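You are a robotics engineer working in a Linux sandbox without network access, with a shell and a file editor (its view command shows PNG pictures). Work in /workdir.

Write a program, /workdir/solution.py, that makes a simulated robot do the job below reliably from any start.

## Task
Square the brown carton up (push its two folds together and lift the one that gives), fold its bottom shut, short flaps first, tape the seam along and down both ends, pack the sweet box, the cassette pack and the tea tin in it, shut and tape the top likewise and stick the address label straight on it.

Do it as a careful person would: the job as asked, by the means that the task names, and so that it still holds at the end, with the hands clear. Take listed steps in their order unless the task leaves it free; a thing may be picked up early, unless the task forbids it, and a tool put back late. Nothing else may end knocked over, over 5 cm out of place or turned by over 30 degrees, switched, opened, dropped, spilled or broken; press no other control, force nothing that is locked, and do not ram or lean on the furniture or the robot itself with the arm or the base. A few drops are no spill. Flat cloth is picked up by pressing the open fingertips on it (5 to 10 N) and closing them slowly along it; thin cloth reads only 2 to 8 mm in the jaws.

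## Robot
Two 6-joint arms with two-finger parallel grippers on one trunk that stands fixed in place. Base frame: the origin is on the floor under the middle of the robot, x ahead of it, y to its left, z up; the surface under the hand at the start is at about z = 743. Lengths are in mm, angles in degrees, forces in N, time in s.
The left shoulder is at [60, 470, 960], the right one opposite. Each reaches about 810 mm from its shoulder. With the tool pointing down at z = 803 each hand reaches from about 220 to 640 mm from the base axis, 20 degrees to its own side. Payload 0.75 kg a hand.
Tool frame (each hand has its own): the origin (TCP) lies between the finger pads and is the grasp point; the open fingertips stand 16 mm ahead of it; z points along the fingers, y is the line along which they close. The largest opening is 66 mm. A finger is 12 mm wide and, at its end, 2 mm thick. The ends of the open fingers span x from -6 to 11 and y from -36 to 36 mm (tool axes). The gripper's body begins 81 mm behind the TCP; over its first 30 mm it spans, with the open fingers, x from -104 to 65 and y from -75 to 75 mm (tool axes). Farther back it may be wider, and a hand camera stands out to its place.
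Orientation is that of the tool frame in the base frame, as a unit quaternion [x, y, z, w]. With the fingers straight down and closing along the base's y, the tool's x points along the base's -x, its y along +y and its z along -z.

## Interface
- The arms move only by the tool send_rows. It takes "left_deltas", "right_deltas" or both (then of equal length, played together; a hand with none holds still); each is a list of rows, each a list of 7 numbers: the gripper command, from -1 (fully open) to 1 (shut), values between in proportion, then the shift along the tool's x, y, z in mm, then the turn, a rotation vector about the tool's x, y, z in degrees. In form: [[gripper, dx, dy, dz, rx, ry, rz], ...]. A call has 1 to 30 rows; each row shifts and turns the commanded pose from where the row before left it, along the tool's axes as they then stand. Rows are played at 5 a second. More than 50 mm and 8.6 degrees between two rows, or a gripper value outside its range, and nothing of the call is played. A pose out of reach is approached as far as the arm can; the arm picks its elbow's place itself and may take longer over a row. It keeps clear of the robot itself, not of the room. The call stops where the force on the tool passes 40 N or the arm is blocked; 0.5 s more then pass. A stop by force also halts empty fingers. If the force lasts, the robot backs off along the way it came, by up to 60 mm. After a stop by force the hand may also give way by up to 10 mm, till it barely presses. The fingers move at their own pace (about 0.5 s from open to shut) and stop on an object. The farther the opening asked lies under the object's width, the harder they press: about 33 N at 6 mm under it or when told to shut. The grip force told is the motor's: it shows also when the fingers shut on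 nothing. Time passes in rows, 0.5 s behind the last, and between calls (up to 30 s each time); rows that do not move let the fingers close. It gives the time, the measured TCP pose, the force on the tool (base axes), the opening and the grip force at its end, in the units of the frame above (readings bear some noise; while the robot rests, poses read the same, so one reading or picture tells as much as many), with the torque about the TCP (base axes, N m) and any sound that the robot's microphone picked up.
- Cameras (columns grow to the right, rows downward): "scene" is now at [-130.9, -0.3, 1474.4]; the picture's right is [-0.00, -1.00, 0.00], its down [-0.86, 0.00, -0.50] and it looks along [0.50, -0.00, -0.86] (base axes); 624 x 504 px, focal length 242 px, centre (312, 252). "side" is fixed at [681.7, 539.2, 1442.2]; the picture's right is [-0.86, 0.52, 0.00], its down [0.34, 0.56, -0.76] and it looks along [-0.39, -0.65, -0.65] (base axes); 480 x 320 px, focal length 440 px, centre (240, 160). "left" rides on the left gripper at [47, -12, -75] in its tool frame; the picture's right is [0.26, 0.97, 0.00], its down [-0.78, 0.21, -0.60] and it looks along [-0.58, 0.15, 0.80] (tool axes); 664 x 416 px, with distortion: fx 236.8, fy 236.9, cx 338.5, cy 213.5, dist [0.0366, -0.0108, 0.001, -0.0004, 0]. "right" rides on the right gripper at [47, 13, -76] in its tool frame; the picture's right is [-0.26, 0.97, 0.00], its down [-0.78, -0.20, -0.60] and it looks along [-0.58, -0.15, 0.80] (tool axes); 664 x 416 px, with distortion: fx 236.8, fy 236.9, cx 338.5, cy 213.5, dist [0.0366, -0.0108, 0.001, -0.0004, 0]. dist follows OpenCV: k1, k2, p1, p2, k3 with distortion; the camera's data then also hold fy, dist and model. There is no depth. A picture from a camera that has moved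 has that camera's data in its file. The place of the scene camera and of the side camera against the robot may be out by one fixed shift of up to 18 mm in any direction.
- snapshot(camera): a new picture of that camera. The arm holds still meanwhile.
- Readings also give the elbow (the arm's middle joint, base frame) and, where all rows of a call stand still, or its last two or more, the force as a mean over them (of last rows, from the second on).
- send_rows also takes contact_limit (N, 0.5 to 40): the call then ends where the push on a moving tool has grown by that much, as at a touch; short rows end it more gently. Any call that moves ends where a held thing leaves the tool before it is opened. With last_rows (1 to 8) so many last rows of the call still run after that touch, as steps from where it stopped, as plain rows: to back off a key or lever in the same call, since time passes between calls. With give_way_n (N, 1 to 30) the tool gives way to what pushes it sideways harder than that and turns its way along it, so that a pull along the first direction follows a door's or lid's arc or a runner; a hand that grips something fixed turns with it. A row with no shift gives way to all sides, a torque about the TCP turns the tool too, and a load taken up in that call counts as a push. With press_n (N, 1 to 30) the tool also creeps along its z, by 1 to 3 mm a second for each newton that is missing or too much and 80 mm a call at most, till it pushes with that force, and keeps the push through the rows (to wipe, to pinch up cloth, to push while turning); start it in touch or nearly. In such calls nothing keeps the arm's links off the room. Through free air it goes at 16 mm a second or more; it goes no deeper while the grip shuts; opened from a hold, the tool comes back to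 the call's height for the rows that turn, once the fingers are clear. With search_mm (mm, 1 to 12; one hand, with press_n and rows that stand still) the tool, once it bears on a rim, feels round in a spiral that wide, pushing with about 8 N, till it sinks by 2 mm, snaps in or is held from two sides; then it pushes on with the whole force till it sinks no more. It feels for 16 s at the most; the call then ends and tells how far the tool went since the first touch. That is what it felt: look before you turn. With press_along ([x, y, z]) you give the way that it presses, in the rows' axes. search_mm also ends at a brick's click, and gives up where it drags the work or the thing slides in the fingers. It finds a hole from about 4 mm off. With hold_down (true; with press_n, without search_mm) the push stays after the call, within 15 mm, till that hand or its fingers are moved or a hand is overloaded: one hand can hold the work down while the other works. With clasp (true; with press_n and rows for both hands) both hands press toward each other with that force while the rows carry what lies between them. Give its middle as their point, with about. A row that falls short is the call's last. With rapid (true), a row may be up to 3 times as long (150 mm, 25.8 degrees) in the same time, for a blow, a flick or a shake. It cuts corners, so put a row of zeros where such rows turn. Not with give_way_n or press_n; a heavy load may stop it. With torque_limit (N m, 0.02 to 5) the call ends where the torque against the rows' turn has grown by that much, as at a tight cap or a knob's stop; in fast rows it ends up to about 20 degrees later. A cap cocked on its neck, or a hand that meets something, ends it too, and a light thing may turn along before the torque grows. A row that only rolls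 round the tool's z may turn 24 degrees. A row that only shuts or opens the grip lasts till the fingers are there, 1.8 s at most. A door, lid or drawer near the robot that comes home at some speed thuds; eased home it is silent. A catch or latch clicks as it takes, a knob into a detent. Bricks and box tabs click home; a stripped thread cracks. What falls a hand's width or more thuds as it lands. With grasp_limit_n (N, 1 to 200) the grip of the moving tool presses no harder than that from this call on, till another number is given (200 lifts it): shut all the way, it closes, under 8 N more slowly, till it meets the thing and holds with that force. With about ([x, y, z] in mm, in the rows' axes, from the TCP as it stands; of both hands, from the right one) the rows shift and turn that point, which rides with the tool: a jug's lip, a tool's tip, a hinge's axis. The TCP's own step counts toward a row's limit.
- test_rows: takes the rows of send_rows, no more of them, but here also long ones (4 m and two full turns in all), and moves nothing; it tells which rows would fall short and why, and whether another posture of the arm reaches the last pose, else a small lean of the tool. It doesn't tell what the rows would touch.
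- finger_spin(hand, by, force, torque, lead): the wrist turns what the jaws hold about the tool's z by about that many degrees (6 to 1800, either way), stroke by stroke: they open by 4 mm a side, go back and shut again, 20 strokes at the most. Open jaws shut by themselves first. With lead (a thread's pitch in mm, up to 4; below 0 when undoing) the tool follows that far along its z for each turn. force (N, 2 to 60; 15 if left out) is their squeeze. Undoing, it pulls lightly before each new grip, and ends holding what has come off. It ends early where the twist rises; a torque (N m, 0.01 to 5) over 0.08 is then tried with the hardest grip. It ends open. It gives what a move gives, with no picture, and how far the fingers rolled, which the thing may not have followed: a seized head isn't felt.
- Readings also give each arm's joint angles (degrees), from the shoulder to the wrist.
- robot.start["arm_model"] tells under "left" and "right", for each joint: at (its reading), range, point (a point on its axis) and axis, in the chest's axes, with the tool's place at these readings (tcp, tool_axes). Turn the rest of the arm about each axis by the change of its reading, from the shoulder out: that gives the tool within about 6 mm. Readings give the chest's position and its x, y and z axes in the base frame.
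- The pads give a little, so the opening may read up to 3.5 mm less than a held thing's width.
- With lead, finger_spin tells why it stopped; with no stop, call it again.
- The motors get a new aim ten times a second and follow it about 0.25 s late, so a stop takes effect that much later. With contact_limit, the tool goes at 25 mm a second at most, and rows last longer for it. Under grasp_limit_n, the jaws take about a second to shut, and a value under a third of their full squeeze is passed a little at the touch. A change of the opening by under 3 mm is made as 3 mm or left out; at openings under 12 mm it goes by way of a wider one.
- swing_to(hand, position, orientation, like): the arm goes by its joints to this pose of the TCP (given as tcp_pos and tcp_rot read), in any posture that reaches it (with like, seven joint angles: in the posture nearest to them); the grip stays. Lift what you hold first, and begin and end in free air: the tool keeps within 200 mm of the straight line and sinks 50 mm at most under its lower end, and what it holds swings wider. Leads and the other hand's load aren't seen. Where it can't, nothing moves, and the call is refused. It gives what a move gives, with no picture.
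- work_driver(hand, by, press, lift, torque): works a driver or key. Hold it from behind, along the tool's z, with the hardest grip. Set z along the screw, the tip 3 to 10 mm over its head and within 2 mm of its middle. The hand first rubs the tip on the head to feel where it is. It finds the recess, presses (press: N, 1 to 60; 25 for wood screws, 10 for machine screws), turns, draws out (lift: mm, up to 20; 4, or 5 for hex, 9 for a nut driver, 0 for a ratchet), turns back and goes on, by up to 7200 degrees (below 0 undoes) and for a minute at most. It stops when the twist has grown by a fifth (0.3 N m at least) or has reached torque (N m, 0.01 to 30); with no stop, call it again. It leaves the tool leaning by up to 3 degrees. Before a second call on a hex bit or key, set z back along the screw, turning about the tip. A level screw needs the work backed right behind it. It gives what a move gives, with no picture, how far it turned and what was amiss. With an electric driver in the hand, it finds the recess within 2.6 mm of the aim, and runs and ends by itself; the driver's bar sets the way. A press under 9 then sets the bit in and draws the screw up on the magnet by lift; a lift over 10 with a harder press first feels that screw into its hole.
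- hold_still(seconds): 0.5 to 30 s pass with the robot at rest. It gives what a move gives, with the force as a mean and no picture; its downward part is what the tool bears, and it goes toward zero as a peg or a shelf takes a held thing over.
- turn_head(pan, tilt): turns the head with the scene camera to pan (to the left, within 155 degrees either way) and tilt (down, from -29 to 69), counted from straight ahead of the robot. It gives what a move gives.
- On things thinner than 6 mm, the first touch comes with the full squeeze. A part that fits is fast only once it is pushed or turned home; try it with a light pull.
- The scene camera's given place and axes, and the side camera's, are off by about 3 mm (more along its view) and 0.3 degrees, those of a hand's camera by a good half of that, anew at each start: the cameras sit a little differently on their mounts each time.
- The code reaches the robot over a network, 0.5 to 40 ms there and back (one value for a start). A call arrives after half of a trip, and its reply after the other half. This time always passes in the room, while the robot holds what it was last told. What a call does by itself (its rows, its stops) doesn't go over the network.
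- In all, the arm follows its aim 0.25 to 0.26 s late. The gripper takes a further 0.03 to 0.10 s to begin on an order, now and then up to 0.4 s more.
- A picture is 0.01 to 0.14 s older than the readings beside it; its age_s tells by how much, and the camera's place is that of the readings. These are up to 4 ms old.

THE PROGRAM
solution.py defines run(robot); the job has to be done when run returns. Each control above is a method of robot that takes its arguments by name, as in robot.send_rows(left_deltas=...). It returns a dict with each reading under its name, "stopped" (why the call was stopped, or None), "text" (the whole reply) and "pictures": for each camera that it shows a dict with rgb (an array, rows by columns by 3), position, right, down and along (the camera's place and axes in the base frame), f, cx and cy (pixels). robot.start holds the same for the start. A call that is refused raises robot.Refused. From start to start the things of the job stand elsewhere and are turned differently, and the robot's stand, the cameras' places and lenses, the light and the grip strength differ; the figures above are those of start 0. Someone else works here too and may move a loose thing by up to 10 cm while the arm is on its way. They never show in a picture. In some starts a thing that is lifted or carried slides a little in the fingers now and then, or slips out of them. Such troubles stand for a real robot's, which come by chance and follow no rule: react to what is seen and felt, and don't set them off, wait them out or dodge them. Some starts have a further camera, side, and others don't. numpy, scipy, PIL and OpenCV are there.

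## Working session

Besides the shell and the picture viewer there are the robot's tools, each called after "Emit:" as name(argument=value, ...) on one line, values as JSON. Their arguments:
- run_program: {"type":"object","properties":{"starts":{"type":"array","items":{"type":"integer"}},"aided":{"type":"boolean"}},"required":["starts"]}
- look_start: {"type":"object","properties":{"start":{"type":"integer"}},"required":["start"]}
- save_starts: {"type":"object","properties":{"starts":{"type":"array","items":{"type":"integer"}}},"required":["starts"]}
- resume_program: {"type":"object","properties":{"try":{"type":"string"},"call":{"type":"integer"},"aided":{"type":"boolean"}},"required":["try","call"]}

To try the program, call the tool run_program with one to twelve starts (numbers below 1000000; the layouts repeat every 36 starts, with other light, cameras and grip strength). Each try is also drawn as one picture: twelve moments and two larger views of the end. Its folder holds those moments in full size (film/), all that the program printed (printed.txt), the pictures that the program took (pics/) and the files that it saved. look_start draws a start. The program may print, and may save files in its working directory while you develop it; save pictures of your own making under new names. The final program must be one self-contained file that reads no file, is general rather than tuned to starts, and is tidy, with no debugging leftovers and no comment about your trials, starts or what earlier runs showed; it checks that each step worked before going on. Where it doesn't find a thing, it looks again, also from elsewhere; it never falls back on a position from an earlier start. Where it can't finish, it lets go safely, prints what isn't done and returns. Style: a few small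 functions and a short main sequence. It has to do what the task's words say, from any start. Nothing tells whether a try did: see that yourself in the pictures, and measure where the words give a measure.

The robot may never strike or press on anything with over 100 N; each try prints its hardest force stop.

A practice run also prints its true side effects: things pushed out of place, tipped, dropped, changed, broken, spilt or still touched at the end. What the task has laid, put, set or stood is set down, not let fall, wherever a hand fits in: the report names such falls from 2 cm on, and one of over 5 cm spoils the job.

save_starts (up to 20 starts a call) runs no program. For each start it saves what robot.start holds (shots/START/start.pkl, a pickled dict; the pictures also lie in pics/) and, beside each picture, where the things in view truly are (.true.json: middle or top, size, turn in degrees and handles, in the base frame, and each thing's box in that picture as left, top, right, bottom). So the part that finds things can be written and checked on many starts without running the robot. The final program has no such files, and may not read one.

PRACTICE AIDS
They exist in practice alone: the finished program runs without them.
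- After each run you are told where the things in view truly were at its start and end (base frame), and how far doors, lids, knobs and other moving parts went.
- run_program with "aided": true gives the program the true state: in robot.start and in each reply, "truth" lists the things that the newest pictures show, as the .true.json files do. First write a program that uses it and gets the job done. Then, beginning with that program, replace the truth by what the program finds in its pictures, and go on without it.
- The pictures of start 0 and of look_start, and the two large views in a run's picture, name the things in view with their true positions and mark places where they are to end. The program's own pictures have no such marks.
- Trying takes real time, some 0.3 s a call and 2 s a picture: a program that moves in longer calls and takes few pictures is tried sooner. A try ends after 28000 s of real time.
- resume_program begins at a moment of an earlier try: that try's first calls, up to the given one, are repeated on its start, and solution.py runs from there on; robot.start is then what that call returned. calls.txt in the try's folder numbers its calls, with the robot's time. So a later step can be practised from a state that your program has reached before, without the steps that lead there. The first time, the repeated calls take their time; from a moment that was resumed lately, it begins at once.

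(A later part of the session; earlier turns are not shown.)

```bash
cd /workdir && cat src/p4_arms.py src/p5_cell.py
```

```text
# ---------------------------------------------------------------- moving the arms

LAG = np.array([0.15, 0.47, 0.34, 0.14, 0.22, 0.19])    # how far each joint trails its command by friction, when unloaded
GIVE = np.array([0.39, 0.36, 0.2, 0.9, 0.25, 2.5])      # how far each gives way per N m
OWN_WEIGHT = 7.6 * UP, -136 * UP                        # what the arm has to lift of itself, and where in the tool frame
MARGIN = 25                                             # kept round the arms on free ways

# A pose of the tool, the force with which one of its points is to push, and the jaws' opening.
Aim = namedtuple("Aim", "T force point width", defaults=(ZERO, ZERO, None))
# What a hand holds, the tool's pose on it, its weight and, in the tool frame, balls that fill it, its middle and its top.
Load = namedtuple("Load", "name grip weight balls middle top")
NO_LOAD = Load(None, None, 0, np.zeros((0, 4)), ZERO, ZERO)


def load_of(name, grip):
    weight, body = (5, GUN_BALLS) if name == "tape gun" else (1, balls(3, *(CORNERS + UP) * GOODS[name] / 2 + UP * 12 * (CORNERS < 0)))
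    return Load(name, grip, weight, np.column_stack([apply(inv(grip), body[:, :3]), body[:, 3]]), apply(inv(grip), (20, 0, 29)), grip[2, :3])


class Arm:
    """An arm: where it is meant to be, and what its soft joints have to be told for that."""

    def __init__(self, hand, state, reading):
        self.hand, self.state, self.bias, self.load = hand, state, np.zeros(6), NO_LOAD
        self.width, self.exact = reading[hand + "_width"], False
        self.read(reading)
        self.meant, self.sent, self.sent_pose, self.way, self.force = self.joints, self.joints, self.told, np.zeros(6), ZERO

    def read(self, reading):
        self.joints = np.delete(np.array(reading[self.hand + "_joint angles"], float), 2)
        self.opening = reading[self.hand + "_width"]
        self.told = pose(reading[self.hand + "_tcp_pos"], Rotation.from_quat(reading[self.hand + "_tcp_rot"]).as_matrix())

    @property
    def q(self):
        return self.meant + self.state[self.hand]

    @property
    def aim(self):
        return forward(self.hand, self.q)

    @property
    def tool(self):
        """Where the tool truly is."""
        return forward(self.hand, self.joints + self.state[self.hand])

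    def posture(self, T):
        """The posture for a pose that is nearest to the present one."""
        options = [self.q + wrap(inverse(self.hand, T[None], bend)[0] - self.q) for bend in (1, -1)]
        return min(options, key=lambda q: norm(q - self.q) - 20 * min(leeway(q), 0))

    def balls(self, postures, width=None):
        return arm_balls(self.hand, postures, self.opening if width is None else width, self.load.balls)

    def command(self, q, force=ZERO, point=ZERO):
        """The joint command that takes the arm on to this posture, pushing with this force."""
        self.way = np.clip(self.way + (q - self.q) * 10, -1, 1)
        self.meant, self.force = q - self.state[self.hand], force
        sag = GIVE * (joint_torques(self.hand, q, *OWN_WEIGHT) + joint_torques(self.hand, q, UP * self.load.weight, self.load.middle))
        push, lag = GIVE * joint_torques(self.hand, q, force, point), (LAG + 0.42 * np.abs(sag)) * self.way
        return np.clip(self.meant + sag + push + lag + self.bias, LOWEST - 4, HIGHEST + 4)

    def line(self, aim, count):
        """Commands and openings for a straight way in so many steps."""
        postures = inverse(self.hand, between(self.aim, aim.T, shares(count)), np.sign(self.q[4]))
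        if leeway(postures) < -8 or np.abs(postures[0] - self.q).max() > 170:
            raise Failed(f"the {self.hand} arm does not reach")
        forces = self.force + np.outer(shares(count), aim.force - self.force)
        widths = np.linspace(self.width, self.width if aim.width is None else aim.width, count + 1)[1:]
        self.width = widths[-1]
        return [(self.command(q, force, aim.point), width) for q, force, width in zip(postures, forces, widths)]

    def row(self, sent, width):
        step = inv(self.sent_pose) @ forward(self.hand, sent)
        self.sent, self.sent_pose = sent, forward(self.hand, sent)
        return [float(v) for v in (np.clip(1 - width / 33, -1, 1), *step[:3, 3], *rotvec(step))]


def rows_needed(hand, a, b):
    return max(steps(forward(hand, a), forward(hand, b), 40, 6.5), int(np.abs(b - a).max() / 12) + 1)


def glide(a, b, step):
    """Postures from one to another, by about so many millimetres."""
    return a + np.outer(shares(int(np.abs((b - a) * [10, 10, 8, 4, 6, 4]).max() / step) + 1), b - a)


def leeway(postures):
    """How near the joints come to their ends."""
    return min((postures - LOWEST).min(), (HIGHEST - postures).min())


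def dense(poses, length, angle):
    return np.concatenate([[poses[0]], *[between(A, B, shares(steps(A, B, length, angle))) for A, B in zip(poses, poses[1:])]])


class Arms:
    """Both arms, with straight moves and free ways round what obstacles() lists."""

    def __init__(self, robot, state, obstacles):
        self.robot, self.state, self.obstacles = robot, state, obstacles
        self.arm = {hand: Arm(hand, state, robot.start) for hand in SIDE}

    def __getitem__(self, hand):
        return self.arm[hand]

    def call(self, control, **arguments):
        """Gives why the call was stopped, where that does no harm."""
        try:
            reading = getattr(self.robot, control)(**arguments)
        except self.robot.Refused as refusal:
            raise Refused(str(refusal)) from None
        trouble = reading["stopped"] or next((key for key in reading if "out of reach" in key), None)
        for arm in self.arm.values():
            arm.read(reading)
            if reading["stopped"] or trouble and arm.hand + "_deltas" in arguments:
                arm.sent, arm.sent_pose, arm.exact = arm.joints, arm.told, False
        emptied = [hand for hand in SIDE if trouble and "the held thing left" in trouble and (f"({hand} hand)" in trouble or hand == arguments.get("hand"))]
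        if trouble and not emptied:
            raise Failed(trouble)
        for hand, arm in self.arm.items():
            if arm.load.name and (hand in emptied or arm.opening < arm.width + 2):
                name, arm.load = arm.load.name, NO_LOAD
                raise Lost(name)
        return trouble

    def play(self, commands, **options):
        """Send the hands' lists of joint commands and openings as rows."""
        moments, last = [], {hand: self[hand].sent for hand in commands}
        for moment in zip(*commands.values()):
            moment = dict(zip(commands, moment))
            count = max(rows_needed(hand, last[hand], sent) for hand, (sent, _) in moment.items())
            moments += [{hand: (last[hand] + share * (sent - last[hand]), width) for hand, (sent, width) in moment.items()}
                        for share in shares(count)]
            last = {hand: sent for hand, (sent, _) in moment.items()}
        for i in range(0, len(moments), 30):
            rows = {hand + "_deltas": [self[hand].row(*m[hand]) for m in moments[i:i + 30]] for hand in commands}
            stop = self.call("send_rows", **rows, **options)
            if stop:
                done = i + int(re.search(r"\d+", stop)[0])
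                return self.play({hand: [m[hand] for m in moments[max(done - 1, 1):]] for hand in commands})

    def move(self, step=30, **paths):
        """Move one hand or both in straight lines, by so many millimetres a row."""
        commands = {hand: [] for hand in paths}
        for moment in zip(*paths.values()):
            count = max(steps(self[hand].aim, aim.T, step, 2 + step / 6) for hand, aim in zip(paths, moment))
            for hand, aim in zip(paths, moment):
                commands[hand] += self[hand].line(aim, count)
        self.play(commands)

    def follow(self, paths, **legs):
        """Run these legs of the hands' paths, each by so many millimetres a row. The leg "near" ends in free air."""
        for leg, step in legs.items():
            moves = {hand: path[leg] for hand, path in paths.items() if leg in path}
            self.move(step, **moves)
            if leg == "near":
                self.learn(*moves)

    def grip(self, hand, width, force=200):
        self[hand].width = width
        self.play({hand: [(self[hand].sent, width)] * 2}, grasp_limit_n=force)
        return self[hand].opening

    def ease(self, hand):
        """Stop pushing, and let go of what is pinched."""
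        arm = self[hand]
        if not arm.load.name and arm.width > 10:
            arm.width = max(arm.width, 50)
        self.play({hand: [(arm.command(arm.joints + self.state[hand]), arm.width)]})

    def wait(self, seconds):
        self.call("hold_still", seconds=seconds)

    def learn(self, *hands):
        """In free air: make up from now on for what the joints fall short by."""
        for hand in hands:
            self[hand].bias += 0.2 * np.clip(self[hand].meant - self[hand].joints, -1.5, 1.5)

    def room(self, hand, postures, parts):
        """For each posture and ball of an arm, the distance to the parts and to the other arm."""
        other = self[OTHER[hand]]
        (middles, radii), (places, sizes) = self[hand].balls(postures), other.balls([other.q])
        room = np.minimum(distance(middles, parts), (norm(middles[:, :, None] - places[0]) - sizes).min(2))
        return room - radii, middles

    def rate(self, hand, path, parts, load=NO_LOAD):
        """How well an arm can follow a path (below 0: not at all), and its postures on the way."""
        aims = [aim for leg in path.values() for aim in leg]
        ratings, poses = [], dense([aim.T for aim in aims], 40, 15)
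        for bend in (1, -1):
            postures = inverse(hand, poses, bend)
            rating = min(leeway(postures), 12)
            if rating > -6:
                swing = np.abs(np.diff(postures[:, 3], prepend=postures[0, 3])).max()
                middles, radii = arm_balls(hand, postures, max(aim.width or 0 for aim in aims), load.balls)
                height = (middles[..., 2] - radii)[:, :BODY_BALLS].min() - self.state["table"][3]
                rating = min(rating, (distance(middles, parts) - radii - 5).min() / 2, height, (90 - swing) / 5, np.abs(postures[:, 4]).min() - 5)
            ratings.append((rating - np.abs(postures[:, 3]).max() / 100, postures))
        return max(ratings, key=first)

    def choose(self, hand, paths, parts, load=NO_LOAD):
        """The best of some paths, earlier ones being liked better: its rating, the postures on it and the path."""
        return best_of((*self.rate(hand, path, parts, load), path) for path in paths)

    def route(self, hand, goal, but):
        """Postures through which an arm gets to the goal without touching anything."""
        arm, parts, random = self[hand], self.obstacles(*but), np.random.default_rng(0)
        end_room, end_places = self.room(hand, np.array([arm.q, goal]), parts)

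        def clear(a, b, margin):
            postures = glide(a, b, 25)
            room, places = self.room(hand, postures, parts)
            needed = np.where(norm(places[:, None] - end_places) < 130, end_room - 4, margin).min(1)
            tops = forward(hand, postures)[:, 2, :3] @ arm.load.top
            return (room >= np.minimum(needed, margin)).all() and tops.min() > -0.25

        if clear(arm.q, goal, MARGIN):
            return [goal]
        for margin in (MARGIN, MARGIN / 3):
            shifts = [UP * 70, UP * 150, UP * 250, *random.normal((-40, 0, 130), 90, (8, 3))]
            outs, ins = ([end, *[q for q in (shifted(hand, end, s) for s in shifts) if clear(end, q, margin)]]
                         for end in (arm.q, goal))
            ways = [[a, b] for a in outs for b in ins]
            for _ in range(150):
                a, b = random.choice(outs), random.choice(ins)
                ways.append([a, np.clip(random.normal((a + b) / 2 - [0, 20, 0, 0, 0, 0], 25), LOWEST, HIGHEST), b])
            for way in sorted(ways, key=lambda way: norm(np.diff([arm.q, *way, goal], axis=0)).sum()):
                if all(clear(a, b, margin) for a, b in zip(way, way[1:])):
                    return [*way, goal]
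        raise Failed(f"the {hand} arm finds no free way")

    def jump(self, hand, sent):
        """Go to a nearby command by the joints. Unlike rows this gets through a straight wrist, and leaves no doubt where the command is."""
        arm, T = self[hand], forward(hand, sent)
        try:
            self.call("swing_to", hand=hand, position=T[:3, 3].tolist(), like=np.insert(sent, 2, 0).tolist(),
                      orientation=Rotation.from_matrix(T[:3, :3]).as_quat().tolist())
            arm.sent, arm.sent_pose, arm.exact = sent, T, True
        except Refused:
            self.play({hand: [(sent, arm.width)]})

    def swing(self, hand, goals, step=40):
        """Move an arm through some postures."""
        arm, rows = self[hand], []
        for a, b in zip([arm.q, *goals], goals):
            commands = [(arm.command(q), arm.width) for q in glide(a, b, step)]
            for straight, group in itertools.groupby(commands, lambda command: abs(command[0][4]) < 10):
                if straight:
                    self.play({hand: rows})
                    rows = []
                    for sent, _ in list(group)[::-8][::-1]:
                        self.jump(hand, sent)
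                else:
                    rows += group
        self.play({hand: rows})

    def travel(self, hand, goal, width=None, but=()):
        """Take an arm to a posture by a free way."""
        arm = self[hand]
        if width is not None and width < arm.width:
            self.grip(hand, width)
        self.swing(hand, self.route(hand, goal, but), 25 if arm.load.weight else 40)
        if not arm.exact:
            self.jump(hand, arm.sent)
        self.learn(hand)
        if width is not None and width > arm.width:
            self.grip(hand, width)


# ---------------------------------------------------------------- what is known of the work

PARK = np.array([-10, -35, 125, 0, 70, 0.0])
SURVEY = np.array([[0, -5, 105, 0, 80, 0], [0, -15, 115, 40, 80, -60], [5, 0, 135, 75, 65, 40], [25, 15, 90, 45, 70, 90],
                   [50, 30, 70, 0, 65, -100], [70, 0, 110, -20, 40, -10], [75, -10, 138, -70, 45, 60],
                   [10, -15, 140, -100, -45, -90.0]])
# Where the things are looked for: the middle of a region, its half sizes, and their turns.
ANYWHERE = (480, -200), (300, 660)
REGIONS = {"sweet box": (*ANYWHERE, range(0, 180, 10)), "cassette pack": (*ANYWHERE, range(0, 180, 10)), "tea tin": (*ANYWHERE, [0]),
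           "tape gun": (*ANYWHERE, range(-180, 180, 8)), "feeder": (*ANYWHERE, range(-180, 1, 12)),
           "carton": ((450, -130), (220, 320), range(-135, -40, 3)), "leaflet": ((740, -250), (170, 350), range(-125, -55, 3)),
           "table": ((580, -230), (140, 330), range(-116, -64, 2))}
THINGS = [name for name in REGIONS if name != "table"]
UNSEEN = [block(pose((520, 0, 750), rot(Y * 36)), (0, -900, 0), (200, 300, 335)), block(pose(), (0, -2000, 0), (2000, 2000, 830))]


def grid(x, y, step):
    """Level shifts of up to so much either way."""
    return np.array([(*place, 0) for place in itertools.product(*(np.arange(-(r // step), r // step + 1) * step for r in (x, y)))], float)


class Cell:
    """The table and the things on it. Their state is x, y, turn and height; that of the arms and cameras is their error."""

    def __init__(self, robot):
        self.robot = robot
        self.errors = {name: np.zeros(6) for name in ("left", "right", "left camera", "right camera", "scene camera")}
        self.state = {name: np.zeros(6) for name in self.errors}
        self.state.update(table=np.array([550, -200, -90, 741.0]), square=np.array([2.0]), flaps=np.zeros(4), slip=np.zeros(6))
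        self.lying, self.flipped, self.taped, self.toppled, self.wood, self.views = True, False, False, {}, None, []
        self.arms = Arms(robot, self.state, self.obstacles)

    def spot(self, place):
        x, y, turned, height = (*place, 0)[:4]
        return pose((x, y, height + self.state["table"][3]), rot(UP * turned))

    def place(self, T):
        return np.array([*T[:2, 3], heading(T[:3, 0]), T[2, 3] - self.state["table"][3]])

    def frame(self, name):
        for arm in self.arms.arm.values():
            if arm.load.name == name:
                return arm.tool @ pose(self.state["slip"][:3], rot(self.state["slip"][3:])) @ inv(arm.load.grip)
        T, square = self.spot(self.state[name]), self.state["square"][0]
        if name != "carton":
            return T @ TOPPLED[name] if self.toppled.get(name) else T
        if self.lying:
            return T @ pose((WIDTH / 2 * cos(square), 0, WIDTH / 2 * sin(square) + CARD), rot(X * 90))
        return T @ pose(UP * (LID if self.flipped else STAND))

    def parts(self, name):
        if name == "plate":
            return [PLATE]
        if name == "table":
            return [block(self.spot(self.state[name][:3]), (-584, -346, -25), (584, 346, 0), self.wood)]
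        if name == "carton":
            return carton_parts(self.frame(name), self.state["square"][0], None if self.taped else self.state["flaps"],
                                None if self.flipped else np.zeros(4))
        return SHAPES[name](self.frame(name))

    def obstacles(self, *but):
        if self.wood is None:
            return TRUNK + UNSEEN
        table, but = self.spot(self.state["table"][:3]), [*but, *[self.arms[hand].load.name for hand in SIDE]]
        walls = [block(table, (-900, 360, 0), (900, 900, 900)), block(table, (610, -346, 0), (900, 900, 900))]
        return TRUNK + walls + [part for name in REGIONS if name in self.state and name not in but for part in self.parts(name)]

    def snap(self, camera):
        picture = self.robot.snapshot(camera=camera)["pictures"][camera]
        return View(camera, picture, *({hand: getattr(self.arms[hand], key) for hand in SIDE} for key in ("joints", "opening")))

    def fit(self, views, names, spreads, reaches=(4, 3, 2, 1.5)):
        priors = {name: (self.errors.get(name, self.state[name]), spread) for name, spread in spreads.items()}
        return fit_edges(views, self.state, lambda: [part for name in names for part in self.parts(name)],
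                         priors, self.obstacles("table", *names), reaches)

    def score(self, views, name, shifts=ZERO[None], coarse=1):
        """How well a thing matches the pictures when it is moved by each of the shifts."""
        parts, others = self.parts(name), self.obstacles("table", name) if name in THINGS else [PLATE]
        blurs = [0.7 * coarse ** (1 if view.camera == "scene" else 3) for view in views]
        return norm(np.column_stack([match(view, self.state, parts, others, shifts, blur) for view, blur in zip(views, blurs)]))

    def scan(self, views, name, middle, size, turns):
        """The places in a region where a thing matches the pictures best. Of many pictures, the first one makes the short list."""
        state, found, region = self.state, [], grid(*size, 12)
        taken = np.array([ZERO, *[apply(self.frame(other), UP * 5) for other in THINGS if other in state and other != name]])
        height = state[name][3] if name in state else 0
        for turned in turns:
            state[name] = np.array([*middle, turned, height], float)
            shifts = region[distance(taken - region[:, None], self.parts(name)).min(1) > 4]
            rough = self.score(views if len(views) <= 3 else views[:1], name, shifts, 2)
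            short = np.argsort(-rough)[:40]
            shifts = (shifts[short, None] + 3 * CORNERS[::2] * (1, 1, 0)).reshape(-1, 3)
            scores = np.repeat(rough[short], 4) + self.score(views, name, shifts, 1.15)
            found.append((-scores.max(), state[name] + [*shifts[scores.argmax()], 0]))
        return [place for _, place in sorted(found, key=first)[:4]]

    def fit_best(self, views, name, guesses, spreads, reaches=(4, 3, 2, 1.5), doubt=0):
        """Fit a thing from some guesses of the first entry of spreads, and keep the best fit. One far from the first guess is doubted."""
        before, key, fitted = {key: self.state[key] for key in spreads}, next(iter(spreads)), []
        for guess in guesses:
            self.state.update({key: np.array(value, float) for key, value in {**before, key: guess}.items()})
            self.fit(views, [name], spreads, reaches)
            trust = 1 - doubt * min(norm(self.state[key] - guesses[0]) / 60, 1)
            fitted.append((trust * self.score(views, name)[0], {key: self.state[key] for key in spreads}))
        score, best = max(fitted, key=first)
        self.state.update(best)
        return score

    def find(self, views, name, *region):
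        """Search a region for a thing."""
        return self.fit_best(views, name, self.scan(views, name, *region), {name: (20, 20, 8, 0)})

    def track(self, views, name):
        """Search round the place where a thing is expected. The arms' errors may give a little, to be right just there."""
        expected, turns = self.state[name], np.array([0] if name == "tea tin" else [-14, -7, 0, 7, 14])
        spreads = {name: (12, 12, 5 * turns.any(), 0), **{view.camera: [0.15] * 6 for view in views if view.camera in SIDE}}
        if name == "carton" and self.state["square"][0] > 3 and not self.taped:
            spreads.update(square=[0 if self.flipped else 4], flaps=[0 if self.lying else 6, 0] * 2)
        guesses = self.scan(views, name, expected[:2], (132, 132), expected[2] + turns)
        return self.fit_best(views, name, [expected, *guesses[:3]], spreads, (8, 5, 3, 2), 0.15)

    def track_opened(self, views):
        """Track the lying carton, which may have sprung back by any angle."""
        before = dict(self.state)

        def fitted(angle):
            self.state.update(before, square=np.array([angle], float))
            return self.track(views, "carton"), dict(self.state)

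        score, best = best_of(map(fitted, (89, 75, 60, 47, 35, 23, 11)), 0.55, 100)
        self.state.update(best)
        return score

    def track_flaps(self, views, before):
        """Each flap is where it is expected, halfway there or where it was before."""
        for flap in np.flatnonzero(np.abs(self.state["flaps"] - before) > 25):
            flaps = self.state["flaps"]
            guesses = [flaps + share * (before - flaps) * (np.arange(4) == flap) for share in (0, 0.5, 1)]
            self.fit_best(views, "carton", guesses, {"flaps": [8] * 4}, (6, 3), 0.04)

    def align(self, hand, views):
        """Find roughly by how much an arm's joints are misread."""
        parts = [part for name in THINGS for part in self.parts(name)]
        for blur, spread in ((5, 2.5), (2.5, 1)):
            strokes = [stroke_ends(parts, *seen_strokes(view, self.state, parts, TRUNK, 6 * blur)) for view in views]

            def score(errors):
                total = np.zeros(len(errors))
                for view, ends in zip(views, strokes):
                    places = forward(hand, view.joints[hand] + errors) @ inv(forward(hand, view.joints[hand])) @ view.told
                    uv = view.pixels(apply(inv(places), ends[::len(ends) // 100 + 1].reshape(-1, 3)))
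                    total += edge_score(view, uv.reshape(len(errors), -1, 2, 2), blur).sum(1)
                return total

            self.state[hand] = search(score, self.state[hand], spread * np.array([0.6, 0.5, 0.5, 1, 1, 1]))

    def calibrate(self, views):
        """Find the things. Then fit them, the table's height and the errors of the arms and cameras to all pictures at once."""
        self.wood = tuple(np.median(sample(views[0].rgb, views[0].project(self.state, (520, -200, 740) + grid(150, 400, 20))), 0))
        for name, region in REGIONS.items():
            self.find(views[:1], name, *region)
        places = {name: (20, 20, 5 * (name != "tea tin"), 0) for name in THINGS}
        places.update({"table": (0, 0, 0, 10), "scene camera": [9] * 3 + [0.3] * 3})
        self.fit(views[:1], [*THINGS, "plate"], places, (6, 4, 3, 2))
        for hand in SIDE:
            self.align(hand, [view for view in views if view.camera == hand])
            places.update({hand: (1.5, 0.7, 0.7, 3, 3, 3), hand + " camera": [2] * 3 + [0.2] * 3})
        self.fit(views, [*THINGS, "plate"], places, (12, 10, 8, 5, 4))
        for name in THINGS:
            if name == "carton" or self.score(views, name)[0] < 0.6:
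                self.find(views, name, *REGIONS[name])
        self.find(views[:1], "table", *REGIONS["table"])
        met = self.fit(views, [*THINGS, "plate"], places, (5, 3, 2))
        self.errors = {name: self.state[name].copy() for name in self.errors}
        return met.mean()

    def survey(self):
        """Look at the table with the head and, from many sides, with both hands."""
        self.arms.call("turn_head", pan=-10, tilt=52)
        for hand in SIDE:
            self.arms.travel(hand, PARK, 66)
        views = [self.snap("scene")]
        for hand in SIDE:
            for posture in SURVEY:
                self.arms.travel(hand, posture)
                views.append(self.snap(hand))
            self.arms.travel(hand, PARK)
        if self.calibrate(views) < 0.15:
            raise Failed("the things on the table are not made out")

    def locate(self, name, *hands):
        """Look where a thing is now, with the head and these hands."""
        self.views, expected = [self.snap(camera) for camera in ("scene", *hands)], self.state[name]
        opened = name == "carton" and self.lying and self.state["square"][0] > 3
        self.sure = self.track_opened(self.views) if opened else self.track(self.views, name)
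        if self.sure < 0.25:
            self.state[name] = expected
            raise Lost(name)

    def seek(self, views, name):
        """Search the table and the robot's plate for a thing that may have fallen."""
        found, turns = [], range(0, 180, 15) if name in GOODS else self.state[name][2] + np.arange(-48, 49, 6)
        regions = {0: ANYWHERE, PLATE_TOP - self.state["table"][3]: ((30, 0), (140, 380))}
        for toppled, height in itertools.product({False, name in TOPPLED}, regions if name in GOODS else [0]):
            self.toppled[name], self.state[name] = toppled, np.array([0, 0, 0, height])
            score = self.find(views, name, *regions[height], range(0, 360, 8) if name == "tape gun" else turns)
            found.append((score, toppled, self.state[name]))
        score, self.toppled[name], self.state[name] = max(found, key=first)
        if name in GOODS and distance(apply(self.spot(self.state[name]), UP * 5), self.parts("carton")) < 4:
            self.state[name][3] = 9
        return score

    def recover(self, name, hand):
        """Look all over for a lost thing, from more and more sides."""
        views, expected = [self.snap(camera) for camera in ("scene", hand)], self.state[name]
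        for posture in SURVEY[3:7]:
            if self.seek(views, name) > 0.3:
                return
            self.state[name] = expected
            self.arms.travel(hand, posture)
            views = [self.snap(camera) for camera in (hand, "scene")]
        raise Failed(f"the {name} is not to be found")

    def tape_gaps(self):
        """How far from the seam's middle, along it and on down the ends, the newest pictures show no tape. It is redder than the card."""
        B, way = self.frame("carton"), np.arange(-END - 52, END + 53, 2)
        down, seen = np.maximum(np.abs(way) - END, 0), np.abs(np.abs(way) - END) < 9
        points = np.stack(np.broadcast_arrays(np.clip(way, -END, END), np.c_[[-12, 12, -50, -38, 38, 50]], LID - down), -1)
        for view in self.views:
            uv, eye = view.project(self.state, apply(B, points)), inv(B) @ view.place(self.state)
            red = np.log(sample(view.blurred(0.7), uv)) @ (2, 0, -2)
            in_sight = sample(view.clear(self.state), uv)[2:].any(0) & ((down == 0) | (np.sign(way) * eye[0, 3] > END))
            seen |= in_sight & (red[:2].min(0) - red[2:].max(0) > 0.2)
        return np.abs(way[~seen])

    def locate_held(self, hand):
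        """Look how the load sits in a hand."""
        self.track_held([self.snap(camera) for camera in (hand, "scene")], self.arms[hand])

    def track_held(self, views, arm):
        name, slides, guesses = arm.load.name, grid(21, 21, 3)[:, [0, 2, 1]], [np.zeros(6)]
        for pitch in (-4, 0, 4):
            self.state["slip"][4] = pitch
            scores = self.score(views[:1], name, slides @ arm.tool[:3, :3].T, 1.8) * (1 - norm(slides) / 200)
            guesses.append([*slides[scores.argmax()], 0, pitch, 0])
        self.fit_best(views, name, guesses, {"slip": (3, 1, 3, 1, 1.5, 1), arm.hand: [0.15] * 6}, (12, 8, 5, 3), 0.3)
        arm.load = load_of(name, inv(self.frame(name)) @ arm.tool)
        self.state["slip"] = np.zeros(6)
```

```bash
cd /workdir && cat src/p6_ways.py src/p7_plan.py
```

```text
# ---------------------------------------------------------------- the hands' paths
# A path is a dict of legs, each a list of aims. These functions give the paths that a hand may take for one step.
# B is the carton's pose, with x along its seam and z up; F is the place on the table under it.

TIP, PAD = np.array([9.0, 0, 16]), np.array([2.0, 0, 16])       # the fingers' end: its edge under the camera, its middle


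def raised(T, height):
    return pose(UP * height) @ T


def pointing(azimuth, lean):
    """The fingers point down, but by so much toward the azimuth, with the hand's camera beneath."""
    return rot(UP * azimuth) @ rot(Y * (180 - lean))


def touch(B, place, R, force=ZERO, width=None, point=TIP):
    return Aim(B @ pose(place - R @ point, R), B[:3, :3] @ force, point, width)


def drag_paths(start, goal, hand, alone=False):
    """Draw the flat carton over the table under the fingertips. One hand alone leads it; it takes both to turn it."""
    way = apply(inv(start), goal[:3, 3])
    spot = X * 50 + way / norm(way / (80, 45, 1) + 1e-6) if alone else X * (-90 if hand == "left" else 95)
    for lean, azimuth in itertools.product((10, 14), (0, 30, -30) if hand == "left" else (180, 140, 90, 270)):
        def aim(F, height, push=0):
            return touch(F, spot + UP * (height + np.interp(spot[0], (-110, 40), (7, 12))), pointing(azimuth, lean), -UP * push, 0, PAD)

        yield {"near": [aim(start, 45), aim(start, 12)], "touch": [aim(start, 0), aim(start, -1, 6)],
               "carry": [aim(goal, -1, 6)], "leave": [aim(goal, 3), aim(goal, 45)]}


def unturned(start, goal):
    """Where the flat carton is drawn to before it is turned."""
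    return pose(apply(goal, X * 30) - apply(start, X * 30)) @ start


def square_paths(F, hand, squeeze=0, level=11, opened=0):
    """Push the folds together and lift the right one in an arc; then draw it far past square, as the card springs back."""
    for sway, way in itertools.product((0, 12), (1, -1)):
        def aim(u, height, tilt, force=ZERO):
            R = rot(X * sway) @ axes((SIDE[hand] * sin(tilt), 0, -cos(tilt)), -way * Y)
            width, point = (0, (2, -2 * way, 16)) if hand == "left" else (66, (2, -33 * way, 12))
            return touch(F, (u, 0, height), R, force, width, np.array(point, float))

        def by_fold(gap, above, push=0):
            return aim(LENGTH / 2 + WIDTH * cos(opened) + gap, max(level + above, WIDTH * sin(opened) + above / 2), 17, -X * push)

        def arc(angle):
            angle = max(angle, opened + 3)
            fold = np.array([LENGTH + WIDTH * cos(angle), 0, WIDTH * sin(angle)])
            force = np.interp(angle, (8, 25, 50), (squeeze + 4, 13, 6)) * unit(fold)
            if hand == "left":
                return aim(-107, 1, np.interp(angle, (10, 95), (23, 49)), force * X - 2 * UP)
            return aim(fold[0] - 108, fold[2], 18.5 - angle / 10, -force)

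        def over(angle, push, above=0):
            return aim(112 + WIDTH * cos(angle), 14 + WIDTH * sin(angle) + above, -5, -(UP + X / 4) * push)

        if hand == "left":
            path = {"near": [aim(-123, 60, 23), aim(-123, 14, 23)], "touch": [*[aim(-123, 1, 23, -2 * UP)] * 2, aim(-111, 1, 23, -2 * UP), *[aim(-109, 1, 23, X * squeeze - 2 * UP)] * 3],
                    "pop": [aim(-108, 1, tilt, X * squeeze - 2 * UP) for tilt in (23, 23, 20, 18, 20, 23, 26, 29, 26, 23)]}
            rest = {"leave": [aim(-112, 3, 46), aim(-150, 45, 46), aim(-215, 105, 46)]}
        else:
            path = {"near": [by_fold(18, 50), by_fold(14, 6)], "touch": [*[by_fold(gap, 0) for gap in (11, 9, 1)], *[by_fold(0, 0, squeeze)] * 3],
                    "pop": [by_fold(0, 14, squeeze)] * 10}
            rest = {"press": [aim(122, 146, 10, -9 * UP - 4 * X), aim(122, 160, -2, -9 * UP - 2 * X)],
                    "over": [*[over(a, 9) for a in (90, 100, 110, 120)], over(120, 5, -29)], "back": [over(120, 0, -18), over(118, 0, 62)]}
        yield {**path, "start": [arc(15), arc(25), arc(36)], "lift": [arc(50), arc(65), arc(85)], **rest}


def clasp(poses, side, spot, width, squeeze, attitude):
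    """Press on an end wall of the carton through a list of its poses; attitude(B) is the hand's, in the carton's axes."""
    def aim(B, gap, force=0):
        return touch(B, (-side * (END + gap), *spot), attitude(B), side * X * force, width, PAD)

    start, end = poses[0], poses[-1]
    return {"touch": [aim(start, 22), aim(start, 8), aim(start, 0), aim(start, 0, squeeze)],
            "carry": [aim(B, 0, squeeze) for B in [*dense(poses, 25, 7), end]], "leave": [aim(end, 0), aim(end, 6), aim(end, 22)]}


def roll_paths(B, F, angle, hand):
    """Lift the carton, roll it about its seam and set it down at F. The open fingertips only grip when nearly square on it."""
    flip = angle == -180
    lifted, end = raised(B, F[2, 3] + 185 - B[2, 3]), raised(F, 185) @ turn(X * 180 * flip)
    poses = [B, lifted, lifted @ turn(X * angle / 2), end, raised(end, (LID if flip else STAND) - 185)]
    for roll in (0, -15, 15, -30, 30):
        R = rot(X * (angle + roll)) @ axes(SIDE[hand] * X, -UP)
        yield clasp(poses, SIDE[hand], (0, -22), 66, 11, lambda B: R @ rot(Y * -10 * (B[2, :3] @ R[:, 0])))


def slide_paths(poses, hand):
    """Slide the standing carton between the backs of the shut fingers."""
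    side = SIDE[hand]
    for sway, way in itertools.product((0, -20, 20, -40, 45), (1, -1)):
        R = rot(X * sway) @ axes((side * sin(32), 0, -cos(32)), -way * Y)
        yield clasp(poses, side, (-52, 20), 0, 4, lambda B: R)


def flap_point(u, side, angle, radius, off):
    """A point by a long flap that is folded inward by the angle, so far off its middle plane to the outside."""
    return u, side * (HINGE[1] - radius * sin(angle) + off * cos(angle)), 53 + radius * cos(angle) + off * sin(angle)


def flare_paths(B, hand, _):
    """Fold a long flap outward."""
    side = SIDE[hand]
    legs = {"fold": [(0, 115, -22), (0, 55, -22), *[(-angle, 52, -4) for angle in range(0, 115, 19)]], "leave": [(-60, 52, -25), (-10, 115, -25)]}
    for lean, azimuth in itertools.product((30, 42), (0, -25, 25)):
        R = pointing(90 - 90 * side + azimuth, lean)
        yield {leg: [touch(B, flap_point(-8 * side, side, *point), R, width=0) for point in arc] for leg, arc in legs.items()}


SHORT_ARC = [(-35, 60), (-5, 55), (20, 42), (35, 22), (38, -2)]     # inward and upward from a short flap's hinge


def tuck_paths(B, hand, _):
    """Fold a short flap of the empty carton right in and pinch it to its wall, so that it stays down."""
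    side = SIDE[hand]
    legs = {"fold": [*[(*point, 66) for point in (*SHORT_ARC, (33, -15), (26, -27))], (22, -27, 50), (18, -27, 35), (14, -27, 16)],
            "leave": [(18, -27, 35), (26, -27, 66), (33, -15, 66), (38, 0, 66), (10, 105, 66)]}
    for tilt in (10, 20, 0, 25):
        R = rot(-Y * side * tilt) @ pointing(90, 25)
        yield {leg: [touch(B, (side * (inward - HINGE[0]), 45, 49 + up), R, width=width, point=16 * UP - Y * side * width / 2)
                     for inward, up, width in points] for leg, points in legs.items()}


def shut_paths(B, hand, flaps):
    """Both hands fold the short flaps. The left one straddles the far long flap and pinches it over them for the right one to press."""
    for lean, azimuth in itertools.product((45, 55, 35), (0, 15, -15)) if hand == "left" else ():
        def aim(inward, up, tilt, width=66, back=0):
            R = rot(X * tilt) @ pointing(azimuth, lean)
            place = np.array([inward - HINGE[0], 33 - flaps[FAR] / 4, 49 + up]) - R[:, 2] * back
            return touch(B, place, R, width=width, point=TIP - Y * (width / 2 + 1))

        pinch, out = [aim(*SHORT_ARC[-1], 50, width) for width in (66, 55, 44, 33, 22, 22, 22, 22)], [aim(38, 3, 50, 36, 80)] * 3
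        yield {"fold": [*[aim(*point, 0.8 * flaps[FAR]) for point in SHORT_ARC], *pinch, aim(38, 3, 50, 36), *out], "leave": out}
    for lean, azimuth in itertools.product((35, 45, 28), (160, 135, 180)) if hand == "right" else ():
        def aim(*place, push=0):
            return touch(B, place, pointing(azimuth, lean), -UP * push, 0)

        short, over = [aim(HINGE[0] - inward, -15, 49 + up) for inward, up in SHORT_ARC], [aim(75, -20, 140), aim(50, 46, 140), *[aim(50, 40, 75)] * 3]
        yield {"fold": [*short, *short[-1:] * 5, *over, aim(50, 38, LID), aim(50, 38, LID, push=14)],
               "leave": [aim(50, 38, LID + up) for up in (10, 50, 85)]}


def fold_paths(B, hand, flaps):
    """Both hands fold the long flaps, pushing against each other. A hand whose flap is far ahead backs the carton's wall instead."""
    angle = flaps[FAR if hand == "left" else NEAR]
    legs = {"fold": [(angle, 53, 32, 0), *[(a, 53, 3, 0) for a in np.linspace(angle, 50, 5)], (70, 53, 3, 6), (88, 53, 2, 12)],
            "leave": [(75, 53, 5, 0), (45, 53, 12, 0), (35, 53, 75, 0)]}
    if angle > flaps[LONG].min() + 30:
        legs = {"fold": [(0, -12, 32, 0), *[(0, -12, 2, 0)] * 7], "leave": [(0, up, 32, 0) for up in (-12, 60)]}
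    for azimuth, lean in itertools.product((-40, -25, -55) if hand == "left" else (115, 135, 90), (60, 50)):
        yield {leg: [touch(B, flap_point(0, SIDE[hand], *point), pointing(azimuth, np.interp(point[0], (20, 70), (lean, 45))), -UP * push, 0)
                     for *point, push in arc] for leg, arc in legs.items()}


def hold_path(B):
    """The left hand comes down with a finger on either long flap. Once the tape holds them, it moves beside the seam."""
    legs = {"hold": [(-60, 26, 80, -35, 66, 0), (-60, 24, 38, -35, 66, 0), (-60, 8, 20, -35, 66, 2), (-60, 2, 3, -35, 66, 6),
                     (-60, 0, 3, -50, 66, 6), (-60, 0, 0, -50, 66, 14)],
            "press": [(-60, 0, 0, -50, 66, 14)],
            "aside": [(-60, 0, 9, -50, 66, 0), (-45, 58, 8, -55, 0, 0), (-45, 58, 0, -55, 0, 0), (-45, 58, 0, -55, 0, 18)]}
    return {leg: [touch(B, (u, v, LID + up), pointing(azimuth, 50), -UP * push, width) for u, v, up, azimuth, width, push in points]
            for leg, points in legs.items()}


def shove_paths(G, goal):
    """Slide the tape gun over the table by its handle."""
    for lean, azimuth in itertools.product((0, 15, -15, 30, -30), (0, 180)):
        aims = [touch(T, (-52, -17.5, 12), pointing(azimuth, lean), point=PAD) for T in (raised(G, 65), G, goal, raised(goal, 65))]
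        yield {"touch": [aim._replace(width=56) for aim in aims[:2]], "carry": aims[2:3], "leave": aims[3:]}


GUN_GRIP = pose((-56, -17.5, 24), axes((cos(50), 0, -sin(50)), UP))
GUN_HELD = pose((-56, -17.5, 24), axes((cos(39), 0, -sin(39)), UP))
CANT = 15       # the roller leans on its free end, which keeps the gun's side plate off the carton


def rolling(B, grip, u, down, face, slant, twist=0, push=0, v=0):
    """The roller bears on the carton so far along and below its top; face is -90 on the first end, 0 on top, 90 on the last.

    The gun slants by so much from the upright, and the hand is turned on by twist, as the gun yields in its grip."""
    normal, travel = np.array([-sin(face), 0, cos(face)]), np.array([-cos(face), 0, -sin(face)])
    R = rot(-travel * CANT) @ axes(-Y, (sin(slant), 0, -cos(slant))) @ rot(X * twist / 2)
    T = B @ pose((u, v, LID - down) + 17.5 * normal, R) @ pose(-ROLLER) @ turn(-UP * twist, grip[:3, 3]) @ grip
    return Aim(T, B[:3, :3] @ (0.35 * travel - normal) * push, apply(inv(grip), ROLLER))


TAPING = {"near": [(END + 25, 20, -90, 12), (END + 22, 62, -90, 12)],
          "up": [(END + 2, 62, -90, 12), (END, 48, -90, 12, 8, 4), (END, 0, -90, 20, 8, 4), (END, 0, -45, 22, 6, 3),
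                 (END - 10, 0, 0, 22, 4, 3), (80, 0, 0, 14, 2, 5), (55, 0, 0, 3, 0, 8), (30, 0, 0, 3, 0, 8)],
          "along": [(-95, 0, 0, 3, 0, 8), (-END - 4, 0, 0, 10, 0, 5), (-END - 10, -5, 45, 30, -2), (-END - 14, 19, 90, 66, -3, 0, -4)],
          "down": [(-END, 17, 90, 66, -3, 4, -4), (-END + 2, 19, 90, 66, -4, 7, -4), (-END + 3, 61, 90, 61, -4, 7, -4)],
          "cut": [(-END, 63, 90, 42, -5, 3), (-END - 25, 58, 90, 46, -3), (-END - 30, -40, 90, 30)]}


def tape_path(B, grip):
    return {leg: [rolling(B, grip, *point) for point in points] for leg, points in TAPING.items()}


def look_paths(B, hand):
    """Look at an end wall."""
    for lean, turned in itertools.product((15, 30, 0), (0, -25, 25, -45, 45)):
        R = pointing(90 - 90 * SIDE[hand] + turned, lean)
        yield {"at": [touch(B, (-SIDE[hand] * END, 0, LID + 10) + 75 * np.cross(UP, R[:, 1]), R, width=66)]}


# Where each of the goods is to stand in the carton (x, y, turn) and how far the hand leans that puts it there.
PACKING = {"sweet box": (-25, 21, 8, 0), "cassette pack": (-30, -30, 8, 0), "tea tin": (72, -22, 0, 28)}


def goods_grip(name, azimuth, lean):
    """A low thing is held by the very fingertips, to keep the gripper's body high."""
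    return pose(UP * max(GOODS[name][2] - 13, 32), pointing(azimuth, lean)) @ pose(X * -2)


def jaws_for(name):
    return min(GOODS[name][1] + 22, 66) if name in GOODS else 56


def pick_paths(name, T, grip):
    alike = range(0, 360, {"tea tin": 30, "tape gun": 360}.get(name, 180))
    ends = [T] if T[2, 2] > 0.5 else [T, T @ turn(Y * 180, UP * GOODS[name][2] / 2)]
    poses = (end @ turn(UP * angle) @ grip for end in ends for angle in alike)
    return ({"at": [Aim(P, width=jaws_for(name))]} for P in poses if abs(P[2, 1]) < 0.1 < -P[2, 2])


def packing_grips(name):
    lean = PACKING[name][3]
    return [goods_grip(name, 0, lean), goods_grip(name, 180, -1.3 * lean)]


def pack_path(B, name, grip):
    """Into the middle of the carton's mouth, sideways and down onto its floor."""
    x, y, turned, _ = PACKING[name]
    places = [(0.6 * x, -25, 105), (0.7 * x, 0.6 * y, 45), (x, y, 25), (x, y, -35), (x, y, -47)]
    aims = [Aim(B @ pose(place, rot(UP * turned)) @ grip) for place in places]
    return {"lower": aims, "leave": aims[::-1]}


def label_aim(L, R, y, height, width):
    """The jaws lie over and under the near end of the label, whose middle is at L."""
    return touch(L, (0, y, height), R, width=width, point=PAD - 9 * UP)


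def label_grips():
    for azimuth, way in itertools.product((0, 25, -25, 50, -50, 75, -75), (1, -1)):
        yield rot(X * -29) @ rot(UP * azimuth) @ axes(Y, way * X)


def peel_path(feeder, R):
    L = feeder @ OFFERED
    return {"near": [label_aim(L, R, -80, 8, 26), label_aim(L, R, -68, 8, 26)], "touch": [label_aim(L, R, -35, 8, 26)],
            "lift": [label_aim(L, R, -35, 34, 0), label_aim(L, R, -43, 80, 0)]}


def lay_path(L, R):
    return {"lay": [label_aim(L, R, *place, 0) for place in ((-22, 80), (-22, 46), (-30, 29), (-34, 16), (-35, 10))],
            "leave": [label_aim(L, R, *place, 14) for place in ((-35, 15), (-35, 15), (-35, 15), (-68, 15), (-100, 45))]}


def smooth_paths(L):
    """Press the label's far end down, and all of it once the other hand has let go."""
    dabs = [(x, y, *dab) for y in (-30, 0, 30) for x in (-16, 16) for dab in ((8, 0), (0, 0), (0, 7), (0, 7), (8, 0))]
    legs = {"press": [(0, 25, 50, 0), (0, 25, 8, 0), (0, 25, 0, 0), (0, 25, 0, 7), (0, 25, 0, 7)], "dab": [(0, 25, 8, 0), *dabs, (16, 30, 50, 0)]}
    for lean, azimuth in itertools.product((25, 35, 45), (-90, -115, -65, -140, -40, -165, -15)):
        yield {leg: [touch(L, place, pointing(azimuth, lean), -UP * push, 0) for *place, push in points] for leg, points in legs.items()}
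# ---------------------------------------------------------------- where to work


def lattice(low, high):
    return np.array(list(itertools.product(*(np.linspace(a, b, int((b - a) / 45) + 2) for a, b in zip(low, high)))))


# The room that the carton takes up when flat, while it is squared and rolled, when it stands, and with its flaps spread.
FLAT_ROOM = lattice((-112, -129, 0), (262, 129, 8))
SQUARING_ROOM = np.vstack([lattice((-112, -129, 0), (200, 129, 160)), lattice((200, -129, 0), (255, 129, 50)),
                           lattice((-220, -129, 80), (-150, 129, 120)), lattice((-END, -151, 120), (END, 151, 260))])
STANDING_ROOM = lattice((-END, -FLANK, 0), (END, FLANK, 260))
SPREAD_ROOM = lattice((-END, -155, 75), (END, 155, 150))
SHELF = np.array([(55, -85), (55, 80), (-50, 0)])      # the goods wait on the robot's plate, where both arms reach
SHELVED = block(pose(UP * PLATE_TOP), (-125, -105, 0), (110, 100, 70))
ASIDE = ("table", "carton", *GOODS)


def places_near(place, x, y, turns):
    """Places round the given one, the nearest first."""
    shifts = [shift + UP * turned for shift in grid(x, y, 25) for turned in turns]
    return [place[:3] + shift for shift in sorted(shifts, key=lambda shift: norm(shift * (1, 1, 4)))]


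def best_place(places, ratings):
    """The place whose worst rating is best, and that rating. Early places need not be as good as late ones."""
    best = -20, places[0]
    for i, place in enumerate(places):
        needed, worst = best[0] + 0.5, 99
        for rating in ratings(place):
            worst = min(worst, rating)
            if worst < needed:
                break
        else:
            best = worst, place
        if best[0] > (1.5 if i == 0 else 6 - i / 60):
            break
    return best


class Plan:
    """Where the tape gun is to lie, where the carton is squared and rolled, and where it is packed and taped."""

    def __init__(self, cell):
        self.cell, self.home, plans = cell, cell.state["tape gun"].copy(), []
        for reach in (0, 60, 150):
            rating, gun = best_place(places_near(self.home[:3] - Y * reach, 250, 25 if reach else 150, range(-30, 46, 15)), self.gun_ratings)
            cell.state["tape gun"] = np.array([*gun, 0])
            squaring, self.square = best_place(places_near(np.array([380, -130, -90]), 150, 150, (0, -8, 8)), self.square_ratings)
            taping, tape = best_place(places_near(np.array([410, -110, -40]), 125, 175, range(-20, 31, 10)), self.tape_ratings)
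            plans.append((min(rating, squaring, taping), gun, self.square, tape))
            self.log = getattr(self, "log", []) + [(rating, gun, squaring, self.square, taping, tape)]
            if plans[-1][0] > 1.5:
                break
        cell.state["tape gun"] = self.home.copy()
        _, self.gun, self.square, self.tape = max(plans, key=first)

    def rate(self, hand, paths, but=ASIDE, load=NO_LOAD, shelved=True):
        return self.cell.arms.choose(hand, paths, [SHELVED] * shelved + self.cell.obstacles(*but), load)[0]

    def clearance(self, room, poses, overhang, but=ASIDE):
        """Rates how freely something gets through these poses on the table."""
        points = apply(dense(poses, 40, 10), room)
        parts = [part for part in self.cell.obstacles(*but) if part is not PLATE or room is not FLAT_ROOM]
        parts.append(block(self.cell.frame("feeder") @ OFFERED, (-30, -45, -50), (30, 45, 50)))
        beyond = distance(points[:, room[:, 2] == 0] - UP * 12, self.cell.parts("table")).max(1)
        gaps = np.minimum(distance(points, parts).min(1) - 8, overhang - beyond) / 2
        return gaps[-1] if gaps.min() > gaps[0] - 1 else gaps.min()

    def gun_ratings(self, place):
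        home, G, but = self.cell.spot(self.home), self.cell.spot(place), ("table", "tape gun", *GOODS)
        yield self.rate("right", [{"at": [Aim(G @ GUN_GRIP, width=56)]}], but)
        if norm(place - self.home[:3]) > 1:
            yield self.clearance(np.vstack([lattice((-153, -28, 0), (-20, -7, 43)), lattice((-20, -55, 0), (153, 55, 55))]), [home, G], 20, but)
            yield self.rate("right", shove_paths(home, G), but)

    def square_ratings(self, place):
        start, F = self.cell.spot(self.cell.state["carton"]), self.cell.spot(place)
        halfway = unturned(start, F)
        yield self.clearance(SQUARING_ROOM, [F], 60)
        yield self.clearance(FLAT_ROOM, [start, halfway, F], 70) + 4
        for hand in SIDE:
            yield self.rate(hand, tuck_paths(raised(F, STAND), hand, 0))
            yield self.rate(hand, roll_paths(raised(F, STAND), F, -180, hand))
            yield self.rate(hand, roll_paths(F @ pose((20, 0, FLANK), rot(X * 90)), F, -90, hand))
            yield self.rate(hand, square_paths(F, hand))
            yield self.rate(hand, drag_paths(halfway, F, hand))
        yield self.rate("right", drag_paths(start, halfway, "right", True))

    def tape_ratings(self, place):
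        start, F = self.cell.spot(self.square), self.cell.spot(place)
        B, low = raised(F, STAND), raised(F, LID)
        yield self.clearance(STANDING_ROOM, [start, F], 25)
        yield self.clearance(np.vstack([STANDING_ROOM, SPREAD_ROOM]), [F], 25)
        for T, turned in itertools.product((B, low), (-4, 4)):
            yield self.rate("right", [tape_path(T @ turn(UP * turned), GUN_HELD)], (*ASIDE, "tape gun"), load_of("tape gun", GUN_HELD), T is B)
        for hand in SIDE:
            yield min(self.rate(hand, fold_paths(B, hand, np.zeros(4))), self.rate(hand, fold_paths(low, hand, np.array([-60, 90, 40, 90]))))
            yield min(self.rate(hand, shut_paths(low, hand, [-60] * 4)), self.rate(hand, flare_paths(low, hand, 0)))
            yield self.rate(hand, slide_paths([raised(start, LID), low], hand))
        yield min(self.rate("left", [hold_path(T)]) for T in (B, low))
        for name in GOODS:
            yield self.rate("right", (pack_path(low, name, grip) for grip in packing_grips(name)))

    def labelling(self, B):
        """The best way to label the carton at B: its rating, the grip, the hands that lay and press, and the label's pose on it."""
        arms, parts = self.cell.arms, self.cell.obstacles("table", "carton")
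        box, low_box = (block(B, (-END, -FLANK, -LID), (END, FLANK, top)) for top in (LID, LID - 16))
        places = [pose((0, 36 * side, LID), rot(UP * turned)) for side in (-1, 1) for turned in (-90, 90)]

        def rated(R, hands):
            peeling = arms.rate(hands[0], peel_path(self.cell.frame("feeder"), R), [box, *self.cell.obstacles(*ASIDE, "feeder")])[0]
            laying, L = max(((arms.rate(hands[0], lay_path(B @ L, R), [low_box, *parts])[0], L) for L in places), key=first)
            pressing = arms.choose(hands[1], smooth_paths(B @ L), parts)[0] if min(peeling, laying) > -6 else -6
            return min(peeling, laying, pressing), R, hands, L

        return best_of(itertools.starmap(rated, itertools.product(label_grips(), itertools.permutations(SIDE))), 4)

    def label_ratings(self, place):
        start, F = self.cell.spot(self.cell.state["carton"]), self.cell.spot(place)
        if steps(start, F, 1, 1) > 1:
            yield self.clearance(STANDING_ROOM, [start, F], 10)
            yield min(self.rate(hand, slide_paths([raised(start, LID), raised(F, LID)], hand)) for hand in SIDE)
        yield 3 * self.labelling(raised(F, LID))[0]

    def label_place(self):
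        return best_place(places_near(self.cell.state["carton"], 50, 225, [0])[::2], self.label_ratings)[1]
```

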